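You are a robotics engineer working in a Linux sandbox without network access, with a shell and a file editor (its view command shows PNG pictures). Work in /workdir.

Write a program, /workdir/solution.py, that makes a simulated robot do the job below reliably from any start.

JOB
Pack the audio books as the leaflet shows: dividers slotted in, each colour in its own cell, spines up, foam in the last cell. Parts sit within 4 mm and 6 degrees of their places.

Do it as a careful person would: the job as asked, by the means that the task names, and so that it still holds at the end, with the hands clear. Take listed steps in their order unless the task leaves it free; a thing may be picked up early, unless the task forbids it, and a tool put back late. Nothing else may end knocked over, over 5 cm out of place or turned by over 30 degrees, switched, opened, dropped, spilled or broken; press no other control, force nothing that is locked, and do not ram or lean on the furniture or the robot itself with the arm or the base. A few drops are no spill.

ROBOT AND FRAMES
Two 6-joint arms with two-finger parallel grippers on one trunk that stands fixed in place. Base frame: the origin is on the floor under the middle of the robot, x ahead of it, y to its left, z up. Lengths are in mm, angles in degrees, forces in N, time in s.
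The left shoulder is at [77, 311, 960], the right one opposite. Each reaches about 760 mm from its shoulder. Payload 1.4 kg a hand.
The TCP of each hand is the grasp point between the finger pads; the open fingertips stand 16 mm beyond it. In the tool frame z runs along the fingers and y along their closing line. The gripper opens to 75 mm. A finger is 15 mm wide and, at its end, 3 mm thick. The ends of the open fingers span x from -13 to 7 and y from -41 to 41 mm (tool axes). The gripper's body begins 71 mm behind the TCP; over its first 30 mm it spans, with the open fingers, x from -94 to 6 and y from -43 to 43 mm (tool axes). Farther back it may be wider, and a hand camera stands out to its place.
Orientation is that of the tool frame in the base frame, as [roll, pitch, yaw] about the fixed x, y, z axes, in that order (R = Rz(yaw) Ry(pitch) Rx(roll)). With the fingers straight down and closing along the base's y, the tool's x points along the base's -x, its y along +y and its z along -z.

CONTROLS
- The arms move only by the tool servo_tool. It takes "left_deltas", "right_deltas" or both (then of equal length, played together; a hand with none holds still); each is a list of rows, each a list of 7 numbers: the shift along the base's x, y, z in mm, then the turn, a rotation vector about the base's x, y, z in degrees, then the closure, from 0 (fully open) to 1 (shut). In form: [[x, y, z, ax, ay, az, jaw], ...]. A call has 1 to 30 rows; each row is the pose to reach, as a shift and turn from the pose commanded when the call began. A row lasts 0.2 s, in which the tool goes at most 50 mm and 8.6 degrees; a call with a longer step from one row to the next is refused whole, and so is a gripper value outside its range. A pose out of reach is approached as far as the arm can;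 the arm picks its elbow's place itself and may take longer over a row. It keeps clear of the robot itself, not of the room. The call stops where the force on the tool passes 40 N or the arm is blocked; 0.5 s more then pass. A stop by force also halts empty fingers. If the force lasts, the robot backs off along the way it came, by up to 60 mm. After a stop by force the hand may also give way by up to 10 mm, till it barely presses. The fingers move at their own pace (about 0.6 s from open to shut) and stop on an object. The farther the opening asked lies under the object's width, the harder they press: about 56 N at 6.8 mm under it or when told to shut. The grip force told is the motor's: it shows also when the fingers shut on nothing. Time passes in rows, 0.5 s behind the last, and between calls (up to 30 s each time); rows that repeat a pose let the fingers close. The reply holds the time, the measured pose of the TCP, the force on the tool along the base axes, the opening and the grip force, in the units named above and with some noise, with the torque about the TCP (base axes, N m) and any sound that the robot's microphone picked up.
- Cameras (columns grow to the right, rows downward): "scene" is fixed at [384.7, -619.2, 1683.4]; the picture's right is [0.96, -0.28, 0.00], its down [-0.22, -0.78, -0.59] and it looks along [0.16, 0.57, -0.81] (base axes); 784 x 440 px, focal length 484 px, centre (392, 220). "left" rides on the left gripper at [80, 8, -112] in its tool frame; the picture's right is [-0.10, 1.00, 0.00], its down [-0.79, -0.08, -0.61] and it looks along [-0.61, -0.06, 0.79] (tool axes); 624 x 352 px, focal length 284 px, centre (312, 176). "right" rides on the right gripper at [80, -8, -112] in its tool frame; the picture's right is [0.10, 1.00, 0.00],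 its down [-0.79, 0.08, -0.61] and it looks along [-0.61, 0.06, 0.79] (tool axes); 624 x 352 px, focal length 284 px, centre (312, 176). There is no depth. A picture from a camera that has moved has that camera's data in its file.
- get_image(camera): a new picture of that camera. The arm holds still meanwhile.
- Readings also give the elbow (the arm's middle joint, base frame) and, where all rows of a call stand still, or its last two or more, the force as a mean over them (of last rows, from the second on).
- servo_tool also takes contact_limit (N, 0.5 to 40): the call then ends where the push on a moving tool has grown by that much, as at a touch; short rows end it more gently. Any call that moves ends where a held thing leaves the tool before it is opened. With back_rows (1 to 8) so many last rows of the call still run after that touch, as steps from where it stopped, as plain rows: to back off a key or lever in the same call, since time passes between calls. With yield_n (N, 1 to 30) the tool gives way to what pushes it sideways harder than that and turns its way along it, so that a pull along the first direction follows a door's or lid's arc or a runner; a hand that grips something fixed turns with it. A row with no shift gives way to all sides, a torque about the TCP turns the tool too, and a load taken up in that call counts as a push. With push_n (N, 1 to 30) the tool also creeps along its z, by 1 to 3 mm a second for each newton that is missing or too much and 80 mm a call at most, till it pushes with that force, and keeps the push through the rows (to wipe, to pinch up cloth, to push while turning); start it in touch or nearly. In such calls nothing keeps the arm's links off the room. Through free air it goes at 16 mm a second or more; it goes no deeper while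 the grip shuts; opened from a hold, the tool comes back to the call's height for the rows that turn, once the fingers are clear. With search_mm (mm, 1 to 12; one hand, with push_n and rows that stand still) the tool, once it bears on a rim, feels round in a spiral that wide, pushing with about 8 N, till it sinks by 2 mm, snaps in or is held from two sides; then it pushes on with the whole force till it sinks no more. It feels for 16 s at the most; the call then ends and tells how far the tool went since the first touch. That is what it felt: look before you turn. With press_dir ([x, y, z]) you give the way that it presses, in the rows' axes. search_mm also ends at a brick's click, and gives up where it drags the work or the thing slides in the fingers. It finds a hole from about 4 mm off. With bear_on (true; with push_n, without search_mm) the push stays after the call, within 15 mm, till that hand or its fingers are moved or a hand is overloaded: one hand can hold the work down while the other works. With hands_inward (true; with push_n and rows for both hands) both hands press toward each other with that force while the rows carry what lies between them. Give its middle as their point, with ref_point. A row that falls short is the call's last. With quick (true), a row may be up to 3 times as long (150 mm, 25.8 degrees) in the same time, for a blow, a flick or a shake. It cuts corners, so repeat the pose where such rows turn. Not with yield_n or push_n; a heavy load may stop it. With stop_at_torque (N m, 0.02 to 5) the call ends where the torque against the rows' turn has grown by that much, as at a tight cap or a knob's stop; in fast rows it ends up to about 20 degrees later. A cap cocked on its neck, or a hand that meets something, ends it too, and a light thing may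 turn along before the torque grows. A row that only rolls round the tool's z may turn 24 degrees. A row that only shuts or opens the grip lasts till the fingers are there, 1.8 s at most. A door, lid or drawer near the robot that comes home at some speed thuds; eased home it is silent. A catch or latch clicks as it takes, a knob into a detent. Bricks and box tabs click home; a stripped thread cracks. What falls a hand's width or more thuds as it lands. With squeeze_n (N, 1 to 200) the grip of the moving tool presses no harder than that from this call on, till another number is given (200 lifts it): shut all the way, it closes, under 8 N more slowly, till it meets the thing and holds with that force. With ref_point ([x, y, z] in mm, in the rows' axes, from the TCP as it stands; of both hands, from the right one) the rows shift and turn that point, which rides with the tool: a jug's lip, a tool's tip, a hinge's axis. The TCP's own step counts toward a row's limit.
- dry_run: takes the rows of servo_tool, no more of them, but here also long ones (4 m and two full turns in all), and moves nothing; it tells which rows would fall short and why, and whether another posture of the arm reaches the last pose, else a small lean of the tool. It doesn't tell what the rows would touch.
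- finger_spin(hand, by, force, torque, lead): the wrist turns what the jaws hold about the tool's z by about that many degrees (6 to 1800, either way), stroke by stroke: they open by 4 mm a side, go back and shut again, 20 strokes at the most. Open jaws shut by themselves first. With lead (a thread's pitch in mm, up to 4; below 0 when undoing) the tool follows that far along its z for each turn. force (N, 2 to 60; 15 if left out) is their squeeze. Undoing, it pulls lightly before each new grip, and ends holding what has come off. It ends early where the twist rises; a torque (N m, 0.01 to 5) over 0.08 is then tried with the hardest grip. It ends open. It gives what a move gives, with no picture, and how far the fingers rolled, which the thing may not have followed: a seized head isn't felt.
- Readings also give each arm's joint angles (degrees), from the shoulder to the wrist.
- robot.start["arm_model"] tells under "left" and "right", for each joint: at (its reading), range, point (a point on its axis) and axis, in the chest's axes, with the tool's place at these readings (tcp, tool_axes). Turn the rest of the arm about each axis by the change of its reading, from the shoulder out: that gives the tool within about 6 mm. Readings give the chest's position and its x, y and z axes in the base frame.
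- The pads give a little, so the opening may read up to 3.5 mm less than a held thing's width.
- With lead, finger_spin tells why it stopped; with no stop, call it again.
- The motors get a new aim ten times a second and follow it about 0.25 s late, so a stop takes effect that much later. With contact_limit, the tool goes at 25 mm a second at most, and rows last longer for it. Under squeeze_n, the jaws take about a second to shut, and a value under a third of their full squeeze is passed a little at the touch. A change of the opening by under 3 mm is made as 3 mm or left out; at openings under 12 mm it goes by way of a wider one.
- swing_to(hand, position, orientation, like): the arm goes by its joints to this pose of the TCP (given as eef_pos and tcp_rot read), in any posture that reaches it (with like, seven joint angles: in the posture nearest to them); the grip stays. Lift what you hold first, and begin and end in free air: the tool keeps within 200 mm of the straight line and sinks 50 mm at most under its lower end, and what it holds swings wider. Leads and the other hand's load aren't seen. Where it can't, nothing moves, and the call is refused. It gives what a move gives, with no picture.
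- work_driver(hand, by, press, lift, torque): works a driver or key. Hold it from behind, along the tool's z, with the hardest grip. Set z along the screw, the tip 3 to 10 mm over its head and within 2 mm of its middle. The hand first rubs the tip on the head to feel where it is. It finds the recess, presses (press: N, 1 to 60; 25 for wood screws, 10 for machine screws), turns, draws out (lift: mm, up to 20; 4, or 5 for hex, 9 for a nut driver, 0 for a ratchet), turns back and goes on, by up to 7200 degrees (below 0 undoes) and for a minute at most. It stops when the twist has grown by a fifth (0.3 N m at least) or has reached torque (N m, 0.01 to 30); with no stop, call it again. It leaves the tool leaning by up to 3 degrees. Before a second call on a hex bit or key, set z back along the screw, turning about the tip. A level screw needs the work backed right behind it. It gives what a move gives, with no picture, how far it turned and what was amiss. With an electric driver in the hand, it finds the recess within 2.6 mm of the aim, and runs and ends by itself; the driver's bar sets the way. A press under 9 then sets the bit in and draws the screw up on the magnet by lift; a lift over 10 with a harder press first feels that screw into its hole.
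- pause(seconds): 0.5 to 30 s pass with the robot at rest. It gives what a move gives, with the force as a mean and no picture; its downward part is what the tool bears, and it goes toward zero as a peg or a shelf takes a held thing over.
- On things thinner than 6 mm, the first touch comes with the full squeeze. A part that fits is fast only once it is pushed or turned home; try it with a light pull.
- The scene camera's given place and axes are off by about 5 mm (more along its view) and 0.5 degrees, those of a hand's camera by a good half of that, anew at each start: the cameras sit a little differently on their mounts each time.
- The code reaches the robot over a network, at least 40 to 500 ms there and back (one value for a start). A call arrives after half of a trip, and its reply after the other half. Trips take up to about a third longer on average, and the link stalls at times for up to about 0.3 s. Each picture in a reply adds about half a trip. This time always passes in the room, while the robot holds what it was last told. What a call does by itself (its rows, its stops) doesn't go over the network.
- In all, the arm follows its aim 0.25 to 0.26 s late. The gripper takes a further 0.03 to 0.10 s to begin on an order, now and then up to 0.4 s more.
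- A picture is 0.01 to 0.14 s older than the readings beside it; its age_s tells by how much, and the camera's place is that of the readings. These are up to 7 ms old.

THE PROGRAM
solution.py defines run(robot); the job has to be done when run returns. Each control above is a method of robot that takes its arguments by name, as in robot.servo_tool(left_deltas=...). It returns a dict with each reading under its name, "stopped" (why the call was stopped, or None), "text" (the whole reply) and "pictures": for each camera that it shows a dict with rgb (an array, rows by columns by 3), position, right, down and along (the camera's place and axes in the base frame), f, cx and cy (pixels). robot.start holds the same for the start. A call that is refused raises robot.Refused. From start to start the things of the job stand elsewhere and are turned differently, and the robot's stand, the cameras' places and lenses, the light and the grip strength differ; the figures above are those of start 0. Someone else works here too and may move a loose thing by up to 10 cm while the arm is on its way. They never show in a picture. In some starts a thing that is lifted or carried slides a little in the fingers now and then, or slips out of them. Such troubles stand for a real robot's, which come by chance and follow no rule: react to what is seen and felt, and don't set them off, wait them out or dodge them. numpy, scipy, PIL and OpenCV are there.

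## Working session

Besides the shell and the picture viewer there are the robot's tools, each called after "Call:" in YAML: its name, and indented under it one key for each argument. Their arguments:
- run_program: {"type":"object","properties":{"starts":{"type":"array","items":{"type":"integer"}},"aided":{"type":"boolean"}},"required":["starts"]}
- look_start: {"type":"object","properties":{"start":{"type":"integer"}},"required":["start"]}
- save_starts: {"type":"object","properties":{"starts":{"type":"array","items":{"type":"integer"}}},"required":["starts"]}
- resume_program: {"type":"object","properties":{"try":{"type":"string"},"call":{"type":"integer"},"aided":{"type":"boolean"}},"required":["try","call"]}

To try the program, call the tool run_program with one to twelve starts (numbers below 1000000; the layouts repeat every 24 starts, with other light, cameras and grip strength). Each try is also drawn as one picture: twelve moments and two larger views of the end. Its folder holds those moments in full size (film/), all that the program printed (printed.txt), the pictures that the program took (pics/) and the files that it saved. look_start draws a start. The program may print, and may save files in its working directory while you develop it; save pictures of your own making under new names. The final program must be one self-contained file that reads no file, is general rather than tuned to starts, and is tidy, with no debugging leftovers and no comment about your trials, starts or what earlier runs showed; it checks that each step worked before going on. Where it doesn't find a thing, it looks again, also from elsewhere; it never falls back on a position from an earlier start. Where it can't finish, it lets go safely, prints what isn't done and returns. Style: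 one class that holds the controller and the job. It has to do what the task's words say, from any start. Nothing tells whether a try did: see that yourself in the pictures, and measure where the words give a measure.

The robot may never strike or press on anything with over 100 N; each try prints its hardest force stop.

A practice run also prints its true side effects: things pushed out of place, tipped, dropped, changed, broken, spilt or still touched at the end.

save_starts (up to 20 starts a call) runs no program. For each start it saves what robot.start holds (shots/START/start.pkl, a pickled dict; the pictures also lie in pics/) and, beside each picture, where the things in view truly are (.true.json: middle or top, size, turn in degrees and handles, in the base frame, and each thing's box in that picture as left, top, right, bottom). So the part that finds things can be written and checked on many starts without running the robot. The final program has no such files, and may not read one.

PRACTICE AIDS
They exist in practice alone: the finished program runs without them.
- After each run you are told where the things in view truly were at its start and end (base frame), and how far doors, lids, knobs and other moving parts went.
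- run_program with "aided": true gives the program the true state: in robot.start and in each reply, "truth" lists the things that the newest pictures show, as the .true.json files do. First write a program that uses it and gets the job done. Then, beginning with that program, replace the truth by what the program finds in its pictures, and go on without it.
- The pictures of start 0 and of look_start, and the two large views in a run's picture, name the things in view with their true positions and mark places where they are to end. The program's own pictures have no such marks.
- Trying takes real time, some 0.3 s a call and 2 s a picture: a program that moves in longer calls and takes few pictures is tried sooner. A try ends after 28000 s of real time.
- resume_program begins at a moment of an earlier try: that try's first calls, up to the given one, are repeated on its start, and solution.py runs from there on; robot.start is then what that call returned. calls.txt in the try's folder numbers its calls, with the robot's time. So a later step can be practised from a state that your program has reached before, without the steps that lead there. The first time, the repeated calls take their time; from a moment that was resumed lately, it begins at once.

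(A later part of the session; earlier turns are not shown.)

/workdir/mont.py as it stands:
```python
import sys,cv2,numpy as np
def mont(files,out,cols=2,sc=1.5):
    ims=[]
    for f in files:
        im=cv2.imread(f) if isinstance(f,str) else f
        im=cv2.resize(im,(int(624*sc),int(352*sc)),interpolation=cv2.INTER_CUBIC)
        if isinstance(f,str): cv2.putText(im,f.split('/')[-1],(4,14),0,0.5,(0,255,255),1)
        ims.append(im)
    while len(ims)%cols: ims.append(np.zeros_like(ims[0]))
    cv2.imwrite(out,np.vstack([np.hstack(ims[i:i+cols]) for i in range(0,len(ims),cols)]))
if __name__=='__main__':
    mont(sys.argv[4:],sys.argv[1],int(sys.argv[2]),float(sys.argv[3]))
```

Call:
run_program:
  starts: [24,25,26,27,28,29,30,31,32,33,34,35]
  aided: true

```text
start 24: the program ran to its end; ended at 28 s after 21 calls; force stops 0; side effects: none; picture: runs/007_start24/film.png
truly, at the start (base frame, mm): cassette box middle [622.0, 27.0, 768.0], turned -96.0 degrees; comb divider middle [445.0, 392.0, 770.0], turned 0.0 degrees; cross divider middle [445.0, 432.0, 770.0], turned 0.0 degrees; cross divider middle [445.0, -332.0, 770.0], turned 0.0 degrees; cross divider middle [445.0, -372.0, 770.0], turned 0.0 degrees; boxed cassette middle [379.0, -205.0, 781.0], turned -90.0 degrees; boxed cassette middle [511.0, 345.0, 781.0], turned -90.0 degrees; boxed cassette middle [511.0, -285.0, 781.0], turned -90.0 degrees; boxed cassette middle [511.0, 305.0, 781.0], turned -90.0 degrees; boxed cassette middle [379.0, -245.0, 781.0], turned -90.0 degrees; boxed cassette middle [379.0, 345.0, 781.0], turned -90.0 degrees; boxed cassette middle [379.0, -285.0, 781.0], turned -90.0 degrees; boxed cassette middle [511.0, 265.0, 781.0], turned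 -90.0 degrees; boxed cassette middle [379.0, 305.0, 781.0], turned -90.0 degrees; boxed cassette middle [511.0, -205.0, 781.0], turned -90.0 degrees; boxed cassette middle [379.0, -165.0, 781.0], turned -90.0 degrees
truly, at the end (base frame, mm): cassette box middle [622.0, 27.0, 768.0], turned -96.0 degrees; comb divider middle [445.0, 392.0, 770.0], turned 0.0 degrees; cross divider middle [445.0, 432.0, 770.0], turned 0.0 degrees; cross divider middle [445.0, -332.0, 770.0], turned 0.0 degrees; cross divider middle [445.0, -372.0, 770.0], turned 0.0 degrees; boxed cassette middle [379.0, -205.0, 781.0], turned -90.0 degrees; boxed cassette middle [511.0, 345.0, 781.0], turned -90.0 degrees; boxed cassette middle [511.0, -285.0, 781.0], turned -90.0 degrees; boxed cassette middle [511.0, 305.0, 781.0], turned -90.0 degrees; boxed cassette middle [379.0, -245.0, 781.0], turned -90.0 degrees; boxed cassette middle [379.0, 345.0, 781.0], turned -90.0 degrees; boxed cassette middle [379.0, -285.0, 781.0], turned -90.0 degrees; boxed cassette middle [511.0, 265.0, 781.0], turned -90.0 degrees; boxed cassette middle [379.0, 305.0, 781.0], turned -90.0 degrees; boxed cassette middle [511.0, -205.0, 781.0], turned -90.0 degrees; boxed cassette middle [379.0, -165.0, 781.0], turned -90.0 degrees

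start 25: the program ran to its end; ended at 28 s after 21 calls; force stops 0; side effects: none; picture: runs/007_start25/film.png
truly, at the start (base frame, mm): cassette box middle [697.0, -3.0, 768.0], turned 92.0 degrees; comb divider middle [495.0, 392.0, 770.0], turned 0.0 degrees; cross divider middle [495.0, 432.0, 770.0], turned 0.0 degrees; cross divider middle [495.0, -332.0, 770.0], turned 0.0 degrees; cross divider middle [495.0, -372.0, 770.0], turned 0.0 degrees; boxed cassette middle [429.0, -205.0, 781.0], turned -90.0 degrees; boxed cassette middle [561.0, 345.0, 781.0], turned -90.0 degrees; boxed cassette middle [561.0, -285.0, 781.0], turned -90.0 degrees; boxed cassette middle [561.0, 305.0, 781.0], turned -90.0 degrees; boxed cassette middle [429.0, -245.0, 781.0], turned -90.0 degrees; boxed cassette middle [429.0, 345.0, 781.0], turned -90.0 degrees; boxed cassette middle [429.0, -285.0, 781.0], turned -90.0 degrees; boxed cassette middle [561.0, 265.0, 781.0], turned -90.0 degrees; boxed cassette middle [429.0, 305.0, 781.0], turned -90.0 degrees; boxed cassette middle [561.0, -205.0, 781.0], turned -90.0 degrees; boxed cassette middle [429.0, -165.0, 781.0], turned -90.0 degrees
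truly, at the end (base frame, mm): cassette box middle [697.0, -3.0, 768.0], turned 92.0 degrees; comb divider middle [495.0, 392.0, 770.0], turned 0.0 degrees; cross divider middle [495.0, 432.0, 770.0], turned 0.0 degrees; cross divider middle [495.0, -332.0, 770.0], turned 0.0 degrees; cross divider middle [495.0, -372.0, 770.0], turned 0.0 degrees; boxed cassette middle [429.0, -205.0, 781.0], turned -90.0 degrees; boxed cassette middle [561.0, 345.0, 781.0], turned -90.0 degrees; boxed cassette middle [561.0, -285.0, 781.0], turned -90.0 degrees; boxed cassette middle [561.0, 305.0, 781.0], turned -90.0 degrees; boxed cassette middle [429.0, -245.0, 781.0], turned -90.0 degrees; boxed cassette middle [429.0, 345.0, 781.0], turned -90.0 degrees; boxed cassette middle [429.0, -285.0, 781.0], turned -90.0 degrees; boxed cassette middle [561.0, 265.0, 781.0], turned -90.0 degrees; boxed cassette middle [429.0, 305.0, 781.0], turned -90.0 degrees; boxed cassette middle [561.0, -205.0, 781.0], turned -90.0 degrees; boxed cassette middle [429.0, -165.0, 781.0], turned -90.0 degrees

start 26: the program ran to its end; ended at 24 s after 21 calls; force stops 0; side effects: none; picture: runs/007_start26/film.png
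truly, at the start (base frame, mm): cassette box middle [597.0, 65.0, 768.0], turned -87.0 degrees; comb divider middle [495.0, 441.0, 770.0], turned 0.0 degrees; cross divider middle [495.0, 481.0, 770.0], turned 0.0 degrees; cross divider middle [495.0, -282.0, 770.0], turned 0.0 degrees; cross divider middle [495.0, -322.0, 770.0], turned 0.0 degrees; boxed cassette middle [429.0, -155.0, 781.0], turned -90.0 degrees; boxed cassette middle [561.0, 394.0, 781.0], turned -90.0 degrees; boxed cassette middle [561.0, -235.0, 781.0], turned -90.0 degrees; boxed cassette middle [561.0, 354.0, 781.0], turned -90.0 degrees; boxed cassette middle [429.0, -195.0, 781.0], turned -90.0 degrees; boxed cassette middle [429.0, 394.0, 781.0], turned -90.0 degrees; boxed cassette middle [429.0, -235.0, 781.0], turned -90.0 degrees; boxed cassette middle [561.0, 314.0, 781.0], turned -90.0 degrees; boxed cassette middle [429.0, 354.0, 781.0], turned -90.0 degrees; boxed cassette middle [561.0, -155.0, 781.0], turned -90.0 degrees; boxed cassette middle [429.0, -115.0, 781.0], turned -90.0 degrees
truly, at the end (base frame, mm): cassette box middle [597.0, 65.0, 768.0], turned -87.0 degrees; comb divider middle [495.0, 441.0, 770.0], turned 0.0 degrees; cross divider middle [495.0, 481.0, 770.0], turned 0.0 degrees; cross divider middle [495.0, -282.0, 770.0], turned 0.0 degrees; cross divider middle [495.0, -322.0, 770.0], turned 0.0 degrees; boxed cassette middle [429.0, -155.0, 781.0], turned -90.0 degrees; boxed cassette middle [561.0, 394.0, 781.0], turned -90.0 degrees; boxed cassette middle [561.0, -235.0, 781.0], turned -90.0 degrees; boxed cassette middle [561.0, 354.0, 781.0], turned -90.0 degrees; boxed cassette middle [429.0, -195.0, 781.0], turned -90.0 degrees; boxed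 cassette middle [429.0, 394.0, 781.0], turned -90.0 degrees; boxed cassette middle [429.0, -235.0, 781.0], turned -90.0 degrees; boxed cassette middle [561.0, 314.0, 781.0], turned -90.0 degrees; boxed cassette middle [429.0, 354.0, 781.0], turned -90.0 degrees; boxed cassette middle [561.0, -155.0, 781.0], turned -90.0 degrees; boxed cassette middle [429.0, -115.0, 781.0], turned -90.0 degrees

start 27: the program ran to its end; ended at 28 s after 21 calls; force stops 0; side effects: none; picture: runs/007_start27/film.png
truly, at the start (base frame, mm): cassette box middle [623.0, 49.0, 768.0], turned -101.0 degrees; comb divider middle [495.0, 392.0, 770.0], turned 0.0 degrees; cross divider middle [495.0, 432.0, 770.0], turned 0.0 degrees; cross divider middle [495.0, -332.0, 770.0], turned 0.0 degrees; cross divider middle [495.0, -372.0, 770.0], turned 0.0 degrees; boxed cassette middle [429.0, -205.0, 781.0], turned -90.0 degrees; boxed cassette middle [561.0, 345.0, 781.0], turned -90.0 degrees; boxed cassette middle [561.0, -285.0, 781.0], turned -90.0 degrees; boxed cassette middle [561.0, 305.0, 781.0], turned -90.0 degrees; boxed cassette middle [429.0, -245.0, 781.0], turned -90.0 degrees; boxed cassette middle [429.0, 345.0, 781.0], turned -90.0 degrees; boxed cassette middle [429.0, -285.0, 781.0], turned -90.0 degrees; boxed cassette middle [561.0, 265.0, 781.0], turned -90.0 degrees; boxed cassette middle [429.0, 305.0, 781.0], turned -90.0 degrees; boxed cassette middle [561.0, -205.0, 781.0], turned -90.0 degrees; boxed cassette middle [429.0, -165.0, 781.0], turned -90.0 degrees
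truly, at the end (base frame, mm): cassette box middle [623.0, 49.0, 768.0], turned -101.0 degrees; comb divider middle [495.0, 392.0, 770.0], turned 0.0 degrees; cross divider middle [495.0, 432.0, 770.0], turned 0.0 degrees; cross divider middle [495.0, -332.0, 770.0], turned 0.0 degrees; cross divider middle [495.0, -372.0, 770.0], turned 0.0 degrees; boxed cassette middle [429.0, -205.0, 781.0], turned -90.0 degrees; boxed cassette middle [561.0, 345.0, 781.0], turned -90.0 degrees; boxed cassette middle [561.0, -285.0, 781.0], turned -90.0 degrees; boxed cassette middle [561.0, 305.0, 781.0], turned -90.0 degrees; boxed cassette middle [429.0, -245.0, 781.0], turned -90.0 degrees; boxed cassette middle [429.0, 345.0, 781.0], turned -90.0 degrees; boxed cassette middle [429.0, -285.0, 781.0], turned -90.0 degrees; boxed cassette middle [561.0, 265.0, 781.0], turned -90.0 degrees; boxed cassette middle [429.0, 305.0, 781.0], turned -90.0 degrees; boxed cassette middle [561.0, -205.0, 781.0], turned -90.0 degrees; boxed cassette middle [429.0, -165.0, 781.0], turned -90.0 degrees

start 28: the program ran to its end; ended at 29 s after 21 calls; force stops 0; side effects: none; picture: runs/007_start28/film.png
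truly, at the start (base frame, mm): cassette box middle [619.0, 57.0, 768.0], turned -78.0 degrees; comb divider middle [445.0, 442.0, 770.0], turned 0.0 degrees; cross divider middle [445.0, 482.0, 770.0], turned 0.0 degrees; cross divider middle [445.0, -282.0, 770.0], turned 0.0 degrees; cross divider middle [445.0, -322.0, 770.0], turned 0.0 degrees; boxed cassette middle [379.0, -155.0, 781.0], turned -90.0 degrees; boxed cassette middle [511.0, 395.0, 781.0], turned -90.0 degrees; boxed cassette middle [511.0, -235.0, 781.0], turned -90.0 degrees; boxed cassette middle [511.0, 355.0, 781.0], turned -90.0 degrees; boxed cassette middle [379.0, -195.0, 781.0], turned -90.0 degrees; boxed cassette middle [379.0, 395.0, 781.0], turned -90.0 degrees; boxed cassette middle [379.0, -235.0, 781.0], turned -90.0 degrees; boxed cassette middle [511.0, 315.0, 781.0], turned -90.0 degrees; boxed cassette middle [379.0, 355.0, 781.0], turned -90.0 degrees; boxed cassette middle [511.0, -155.0, 781.0], turned -90.0 degrees; boxed cassette middle [379.0, -115.0, 781.0], turned -90.0 degrees
truly, at the end (base frame, mm): cassette box middle [619.0, 57.0, 768.0], turned -78.0 degrees; comb divider middle [445.0, 442.0, 770.0], turned 0.0 degrees; cross divider middle [445.0, 482.0, 770.0], turned 0.0 degrees; cross divider middle [445.0, -282.0, 770.0], turned 0.0 degrees; cross divider middle [445.0, -322.0, 770.0], turned 0.0 degrees; boxed cassette middle [379.0, -155.0, 781.0], turned -90.0 degrees; boxed cassette middle [511.0, 395.0, 781.0], turned -90.0 degrees; boxed cassette middle [511.0, -235.0, 781.0], turned -90.0 degrees; boxed cassette middle [511.0, 355.0, 781.0], turned -90.0 degrees; boxed cassette middle [379.0, -195.0, 781.0], turned -90.0 degrees; boxed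 cassette middle [379.0, 395.0, 781.0], turned -90.0 degrees; boxed cassette middle [379.0, -235.0, 781.0], turned -90.0 degrees; boxed cassette middle [511.0, 315.0, 781.0], turned -90.0 degrees; boxed cassette middle [379.0, 355.0, 781.0], turned -90.0 degrees; boxed cassette middle [511.0, -155.0, 781.0], turned -90.0 degrees; boxed cassette middle [379.0, -115.0, 781.0], turned -90.0 degrees

start 29: the program ran to its end; ended at 29 s after 21 calls; force stops 0; side effects: none; picture: runs/007_start29/film.png
truly, at the start (base frame, mm): cassette box middle [635.0, 62.0, 768.0], turned -108.0 degrees; comb divider middle [495.0, 442.0, 770.0], turned 0.0 degrees; cross divider middle [495.0, 482.0, 770.0], turned 0.0 degrees; cross divider middle [495.0, -282.0, 770.0], turned 0.0 degrees; cross divider middle [495.0, -322.0, 770.0], turned 0.0 degrees; boxed cassette middle [429.0, -155.0, 781.0], turned -90.0 degrees; boxed cassette middle [561.0, 395.0, 781.0], turned -90.0 degrees; boxed cassette middle [561.0, -235.0, 781.0], turned -90.0 degrees; boxed cassette middle [561.0, 355.0, 781.0], turned -90.0 degrees; boxed cassette middle [429.0, -195.0, 781.0], turned -90.0 degrees; boxed cassette middle [429.0, 395.0, 781.0], turned -90.0 degrees; boxed cassette middle [429.0, -235.0, 781.0], turned -90.0 degrees; boxed cassette middle [561.0, 315.0, 781.0], turned -90.0 degrees; boxed cassette middle [429.0, 355.0, 781.0], turned -90.0 degrees; boxed cassette middle [561.0, -155.0, 781.0], turned -90.0 degrees; boxed cassette middle [429.0, -115.0, 781.0], turned -90.0 degrees
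truly, at the end (base frame, mm): cassette box middle [635.0, 62.0, 768.0], turned -108.0 degrees; comb divider middle [495.0, 442.0, 770.0], turned 0.0 degrees; cross divider middle [495.0, 482.0, 770.0], turned 0.0 degrees; cross divider middle [495.0, -282.0, 770.0], turned 0.0 degrees; cross divider middle [495.0, -322.0, 770.0], turned 0.0 degrees; boxed cassette middle [429.0, -155.0, 781.0], turned -90.0 degrees; boxed cassette middle [561.0, 395.0, 781.0], turned -90.0 degrees; boxed cassette middle [561.0, -235.0, 781.0], turned -90.0 degrees; boxed cassette middle [561.0, 355.0, 781.0], turned -90.0 degrees; boxed cassette middle [429.0, -195.0, 781.0], turned -90.0 degrees; boxed cassette middle [429.0, 395.0, 781.0], turned -90.0 degrees; boxed cassette middle [429.0, -235.0, 781.0], turned -90.0 degrees; boxed cassette middle [561.0, 315.0, 781.0], turned -90.0 degrees; boxed cassette middle [429.0, 355.0, 781.0], turned -90.0 degrees; boxed cassette middle [561.0, -155.0, 781.0], turned -90.0 degrees; boxed cassette middle [429.0, -115.0, 781.0], turned -90.0 degrees

start 30: the program ran to its end; ended at 34 s after 21 calls; force stops 0; side effects: none; picture: runs/007_start30/film.png
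truly, at the start (base frame, mm): cassette box middle [598.0, 40.0, 768.0], turned -106.0 degrees; comb divider middle [395.0, 392.0, 770.0], turned 0.0 degrees; cross divider middle [395.0, 432.0, 770.0], turned 0.0 degrees; cross divider middle [395.0, -332.0, 770.0], turned 0.0 degrees; cross divider middle [395.0, -372.0, 770.0], turned 0.0 degrees; boxed cassette middle [329.0, -205.0, 781.0], turned -90.0 degrees; boxed cassette middle [461.0, 345.0, 781.0], turned -90.0 degrees; boxed cassette middle [461.0, -285.0, 781.0], turned -90.0 degrees; boxed cassette middle [461.0, 305.0, 781.0], turned -90.0 degrees; boxed cassette middle [329.0, -245.0, 781.0], turned -90.0 degrees; boxed cassette middle [329.0, 345.0, 781.0], turned -90.0 degrees; boxed cassette middle [329.0, -285.0, 781.0], turned -90.0 degrees; boxed cassette middle [461.0, 265.0, 781.0], turned -90.0 degrees; boxed cassette middle [329.0, 305.0, 781.0], turned -90.0 degrees; boxed cassette middle [461.0, -205.0, 781.0], turned -90.0 degrees; boxed cassette middle [329.0, -165.0, 781.0], turned -90.0 degrees
truly, at the end (base frame, mm): cassette box middle [598.0, 40.0, 768.0], turned -106.0 degrees; comb divider middle [395.0, 392.0, 770.0], turned 0.0 degrees; cross divider middle [395.0, 432.0, 770.0], turned 0.0 degrees; cross divider middle [395.0, -332.0, 770.0], turned 0.0 degrees; cross divider middle [395.0, -372.0, 770.0], turned 0.0 degrees; boxed cassette middle [329.0, -205.0, 781.0], turned -90.0 degrees; boxed cassette middle [461.0, -285.0, 781.0], turned -90.0 degrees; boxed cassette middle [329.0, -245.0, 781.0], turned -90.0 degrees; boxed cassette middle [329.0, 345.0, 781.0], turned -90.0 degrees; boxed cassette middle [329.0, -285.0, 781.0], turned -90.0 degrees; boxed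 cassette middle [461.0, 265.0, 781.0], turned -90.0 degrees; boxed cassette middle [329.0, 305.0, 781.0], turned -90.0 degrees; boxed cassette middle [461.0, -205.0, 781.0], turned -90.0 degrees; boxed cassette middle [329.0, -165.0, 781.0], turned -90.0 degrees; boxed cassette middle [461.0, -245.0, 781.0], turned -90.0 degrees; boxed cassette middle [329.0, 225.0, 781.0], turned -90.0 degrees

start 31: the program ran to its end; ended at 29 s after 21 calls; force stops 0; side effects: none; picture: runs/007_start31/film.png
truly, at the start (base frame, mm): cassette box middle [646.0, 90.0, 768.0], turned -89.0 degrees; comb divider middle [495.0, 442.0, 770.0], turned 0.0 degrees; cross divider middle [495.0, 482.0, 770.0], turned 0.0 degrees; cross divider middle [495.0, -282.0, 770.0], turned 0.0 degrees; cross divider middle [495.0, -322.0, 770.0], turned 0.0 degrees; boxed cassette middle [429.0, -155.0, 781.0], turned -90.0 degrees; boxed cassette middle [561.0, 395.0, 781.0], turned -90.0 degrees; boxed cassette middle [561.0, -235.0, 781.0], turned -90.0 degrees; boxed cassette middle [561.0, 355.0, 781.0], turned -90.0 degrees; boxed cassette middle [429.0, -195.0, 781.0], turned -90.0 degrees; boxed cassette middle [429.0, 395.0, 781.0], turned -90.0 degrees; boxed cassette middle [429.0, -235.0, 781.0], turned -90.0 degrees; boxed cassette middle [561.0, 315.0, 781.0], turned -90.0 degrees; boxed cassette middle [429.0, 355.0, 781.0], turned -90.0 degrees; boxed cassette middle [561.0, -155.0, 781.0], turned -90.0 degrees; boxed cassette middle [429.0, -115.0, 781.0], turned -90.0 degrees
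truly, at the end (base frame, mm): cassette box middle [646.0, 90.0, 768.0], turned -89.0 degrees; comb divider middle [495.0, 442.0, 770.0], turned 0.0 degrees; cross divider middle [495.0, 482.0, 770.0], turned 0.0 degrees; cross divider middle [495.0, -282.0, 770.0], turned 0.0 degrees; cross divider middle [495.0, -322.0, 770.0], turned 0.0 degrees; boxed cassette middle [429.0, -155.0, 781.0], turned -90.0 degrees; boxed cassette middle [561.0, 395.0, 781.0], turned -90.0 degrees; boxed cassette middle [561.0, -235.0, 781.0], turned -90.0 degrees; boxed cassette middle [561.0, 355.0, 781.0], turned -90.0 degrees; boxed cassette middle [429.0, -195.0, 781.0], turned -90.0 degrees; boxed cassette middle [429.0, 395.0, 781.0], turned -90.0 degrees; boxed cassette middle [429.0, -235.0, 781.0], turned -90.0 degrees; boxed cassette middle [561.0, 315.0, 781.0], turned -90.0 degrees; boxed cassette middle [429.0, 355.0, 781.0], turned -90.0 degrees; boxed cassette middle [561.0, -155.0, 781.0], turned -90.0 degrees; boxed cassette middle [429.0, -115.0, 781.0], turned -90.0 degrees

start 32: the program ran to its end; ended at 27 s after 21 calls; force stops 0; side effects: none; picture: runs/007_start32/film.png
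truly, at the start (base frame, mm): cassette box middle [589.0, 17.0, 768.0], turned -97.0 degrees; comb divider middle [395.0, 392.0, 770.0], turned 0.0 degrees; cross divider middle [395.0, 432.0, 770.0], turned 0.0 degrees; cross divider middle [395.0, -332.0, 770.0], turned 0.0 degrees; cross divider middle [395.0, -372.0, 770.0], turned 0.0 degrees; boxed cassette middle [329.0, -205.0, 781.0], turned -90.0 degrees; boxed cassette middle [461.0, 345.0, 781.0], turned -90.0 degrees; boxed cassette middle [461.0, -285.0, 781.0], turned -90.0 degrees; boxed cassette middle [461.0, 305.0, 781.0], turned -90.0 degrees; boxed cassette middle [329.0, -245.0, 781.0], turned -90.0 degrees; boxed cassette middle [329.0, 345.0, 781.0], turned -90.0 degrees; boxed cassette middle [329.0, -285.0, 781.0], turned -90.0 degrees; boxed cassette middle [461.0, 265.0, 781.0], turned -90.0 degrees; boxed cassette middle [329.0, 305.0, 781.0], turned -90.0 degrees; boxed cassette middle [461.0, -205.0, 781.0], turned -90.0 degrees; boxed cassette middle [329.0, -165.0, 781.0], turned -90.0 degrees
truly, at the end (base frame, mm): cassette box middle [589.0, 17.0, 768.0], turned -97.0 degrees; comb divider middle [395.0, 392.0, 770.0], turned 0.0 degrees; cross divider middle [395.0, 432.0, 770.0], turned 0.0 degrees; cross divider middle [395.0, -332.0, 770.0], turned 0.0 degrees; cross divider middle [395.0, -372.0, 770.0], turned 0.0 degrees; boxed cassette middle [329.0, -205.0, 781.0], turned -90.0 degrees; boxed cassette middle [461.0, 345.0, 781.0], turned -90.0 degrees; boxed cassette middle [461.0, -285.0, 781.0], turned -90.0 degrees; boxed cassette middle [461.0, 305.0, 781.0], turned -90.0 degrees; boxed cassette middle [329.0, -245.0, 781.0], turned -90.0 degrees; boxed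 cassette middle [329.0, 345.0, 781.0], turned -90.0 degrees; boxed cassette middle [329.0, -285.0, 781.0], turned -90.0 degrees; boxed cassette middle [461.0, 265.0, 781.0], turned -90.0 degrees; boxed cassette middle [329.0, 305.0, 781.0], turned -90.0 degrees; boxed cassette middle [461.0, -205.0, 781.0], turned -90.0 degrees; boxed cassette middle [329.0, -165.0, 781.0], turned -90.0 degrees

start 33: the program ran to its end; ended at 31 s after 21 calls; force stops 0; side effects: none; picture: runs/007_start33/film.png
truly, at the start (base frame, mm): cassette box middle [647.0, 32.0, 768.0], turned 87.0 degrees; comb divider middle [495.0, 392.0, 770.0], turned 0.0 degrees; cross divider middle [495.0, 432.0, 770.0], turned 0.0 degrees; cross divider middle [495.0, -332.0, 770.0], turned 0.0 degrees; cross divider middle [495.0, -372.0, 770.0], turned 0.0 degrees; boxed cassette middle [429.0, -205.0, 781.0], turned -90.0 degrees; boxed cassette middle [561.0, 345.0, 781.0], turned -90.0 degrees; boxed cassette middle [561.0, -285.0, 781.0], turned -90.0 degrees; boxed cassette middle [561.0, 305.0, 781.0], turned -90.0 degrees; boxed cassette middle [429.0, -245.0, 781.0], turned -90.0 degrees; boxed cassette middle [429.0, 345.0, 781.0], turned -90.0 degrees; boxed cassette middle [429.0, -285.0, 781.0], turned -90.0 degrees; boxed cassette middle [561.0, 265.0, 781.0], turned -90.0 degrees; boxed cassette middle [429.0, 305.0, 781.0], turned -90.0 degrees; boxed cassette middle [561.0, -205.0, 781.0], turned -90.0 degrees; boxed cassette middle [429.0, -165.0, 781.0], turned -90.0 degrees
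truly, at the end (base frame, mm): cassette box middle [647.0, 32.0, 768.0], turned 87.0 degrees; cross divider middle [495.0, 432.0, 770.0], turned 0.0 degrees; cross divider middle [495.0, -332.0, 770.0], turned 0.0 degrees; cross divider middle [495.0, -372.0, 770.0], turned 0.0 degrees; boxed cassette middle [429.0, -205.0, 781.0], turned -90.0 degrees; boxed cassette middle [561.0, 345.0, 781.0], turned -90.0 degrees; boxed cassette middle [561.0, -285.0, 781.0], turned -90.0 degrees; boxed cassette middle [429.0, -245.0, 781.0], turned -90.0 degrees; boxed cassette middle [429.0, -285.0, 781.0], turned -90.0 degrees; boxed cassette middle [429.0, 305.0, 781.0], turned -90.0 degrees; boxed cassette middle [561.0, -205.0, 781.0], turned -90.0 degrees; boxed cassette middle [429.0, -165.0, 781.0], turned -90.0 degrees; boxed cassette middle [561.0, -245.0, 781.0], turned -90.0 degrees; boxed cassette middle [429.0, 225.0, 781.0], turned -90.0 degrees; boxed cassette middle [429.0, 265.0, 781.0], turned -90.0 degrees; foam block middle [650.0, 190.0, 774.0], turned 118.0 degrees

start 34: the program ran to its end; ended at 29 s after 21 calls; force stops 0; side effects: none; picture: runs/007_start34/film.png
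truly, at the start (base frame, mm): cassette box middle [636.0, 51.0, 768.0], turned -91.0 degrees; comb divider middle [495.0, 442.0, 770.0], turned 0.0 degrees; cross divider middle [495.0, 482.0, 770.0], turned 0.0 degrees; cross divider middle [495.0, -282.0, 770.0], turned 0.0 degrees; cross divider middle [495.0, -322.0, 770.0], turned 0.0 degrees; boxed cassette middle [429.0, -155.0, 781.0], turned -90.0 degrees; boxed cassette middle [561.0, 395.0, 781.0], turned -90.0 degrees; boxed cassette middle [561.0, -235.0, 781.0], turned -90.0 degrees; boxed cassette middle [561.0, 355.0, 781.0], turned -90.0 degrees; boxed cassette middle [429.0, -195.0, 781.0], turned -90.0 degrees; boxed cassette middle [429.0, 395.0, 781.0], turned -90.0 degrees; boxed cassette middle [429.0, -235.0, 781.0], turned -90.0 degrees; boxed cassette middle [561.0, 315.0, 781.0], turned -90.0 degrees; boxed cassette middle [429.0, 355.0, 781.0], turned -90.0 degrees; boxed cassette middle [561.0, -155.0, 781.0], turned -90.0 degrees; boxed cassette middle [429.0, -115.0, 781.0], turned -90.0 degrees
truly, at the end (base frame, mm): cassette box middle [636.0, 51.0, 768.0], turned -91.0 degrees; comb divider middle [495.0, 442.0, 770.0], turned 0.0 degrees; cross divider middle [495.0, 482.0, 770.0], turned 0.0 degrees; cross divider middle [495.0, -282.0, 770.0], turned 0.0 degrees; cross divider middle [495.0, -322.0, 770.0], turned 0.0 degrees; boxed cassette middle [429.0, -155.0, 781.0], turned -90.0 degrees; boxed cassette middle [561.0, 395.0, 781.0], turned -90.0 degrees; boxed cassette middle [561.0, -235.0, 781.0], turned -90.0 degrees; boxed cassette middle [561.0, 355.0, 781.0], turned -90.0 degrees; boxed cassette middle [429.0, -195.0, 781.0], turned -90.0 degrees; boxed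 cassette middle [429.0, 395.0, 781.0], turned -90.0 degrees; boxed cassette middle [429.0, -235.0, 781.0], turned -90.0 degrees; boxed cassette middle [561.0, 315.0, 781.0], turned -90.0 degrees; boxed cassette middle [429.0, 355.0, 781.0], turned -90.0 degrees; boxed cassette middle [561.0, -155.0, 781.0], turned -90.0 degrees; boxed cassette middle [429.0, -115.0, 781.0], turned -90.0 degrees

start 35: the program ran to its end; ended at 29 s after 21 calls; force stops 0; side effects: none; picture: runs/007_start35/film.png
truly, at the start (base frame, mm): cassette box middle [597.0, 41.0, 768.0], turned -99.0 degrees; comb divider middle [395.0, 442.0, 770.0], turned 0.0 degrees; cross divider middle [395.0, 482.0, 770.0], turned 0.0 degrees; cross divider middle [395.0, -282.0, 770.0], turned 0.0 degrees; cross divider middle [395.0, -322.0, 770.0], turned 0.0 degrees; boxed cassette middle [329.0, -155.0, 781.0], turned -90.0 degrees; boxed cassette middle [461.0, 395.0, 781.0], turned -90.0 degrees; boxed cassette middle [461.0, -235.0, 781.0], turned -90.0 degrees; boxed cassette middle [461.0, 355.0, 781.0], turned -90.0 degrees; boxed cassette middle [329.0, -195.0, 781.0], turned -90.0 degrees; boxed cassette middle [329.0, 395.0, 781.0], turned -90.0 degrees; boxed cassette middle [329.0, -235.0, 781.0], turned -90.0 degrees; boxed cassette middle [461.0, 315.0, 781.0], turned -90.0 degrees; boxed cassette middle [329.0, 355.0, 781.0], turned -90.0 degrees; boxed cassette middle [461.0, -155.0, 781.0], turned -90.0 degrees; boxed cassette middle [329.0, -115.0, 781.0], turned -90.0 degrees
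truly, at the end (base frame, mm): cassette box middle [597.0, 41.0, 768.0], turned -99.0 degrees; comb divider middle [395.0, 442.0, 770.0], turned 0.0 degrees; cross divider middle [395.0, 482.0, 770.0], turned 0.0 degrees; cross divider middle [395.0, -282.0, 770.0], turned 0.0 degrees; cross divider middle [395.0, -322.0, 770.0], turned 0.0 degrees; boxed cassette middle [329.0, -155.0, 781.0], turned -90.0 degrees; boxed cassette middle [461.0, 395.0, 781.0], turned -90.0 degrees; boxed cassette middle [461.0, -235.0, 781.0], turned -90.0 degrees; boxed cassette middle [461.0, 355.0, 781.0], turned -90.0 degrees; boxed cassette middle [329.0, -195.0, 781.0], turned -90.0 degrees; boxed cassette middle [329.0, 395.0, 781.0], turned -90.0 degrees; boxed cassette middle [329.0, -235.0, 781.0], turned -90.0 degrees; boxed cassette middle [461.0, 315.0, 781.0], turned -90.0 degrees; boxed cassette middle [329.0, 355.0, 781.0], turned -90.0 degrees; boxed cassette middle [461.0, -155.0, 781.0], turned -90.0 degrees; boxed cassette middle [329.0, -115.0, 781.0], turned -90.0 degrees
```

```bash
cd /workdir && python3 -c "
import pickle,glob
for f in sorted(glob.glob('runs/007*/log.pkl')):
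    d=pickle.load(open(f,'rb'));s=set()
    for c,r,rr in d['log']:
        for t in r['truth']:
            if 'foam' in t['name'] or not any(k in t['name'] for k in('cassette','divider')): s.add(str(t))
    print(f,s)
" | cut -c1-420; python3 mont.py v/m.png 3 0.85 $(ls runs/007_start26/pics/*.png | tail -9)
```

```text
runs/007_start24/log.pkl set()
runs/007_start25/log.pkl set()
runs/007_start26/log.pkl set()
runs/007_start27/log.pkl set()
runs/007_start28/log.pkl set()
runs/007_start29/log.pkl set()
runs/007_start30/log.pkl set()
runs/007_start31/log.pkl set()
runs/007_start32/log.pkl set()
runs/007_start33/log.pkl {"{'name': 'foam block', 'centre': [650.0, 190.0, 774.0], 'size': [34.0, 108.0, 68.0], 'yaw': 118.0, 'tilt': 0, 'foot_top_z': [740.0, 808.0]}"}
runs/007_start34/log.pkl set()
runs/007_start35/log.pkl set()
```

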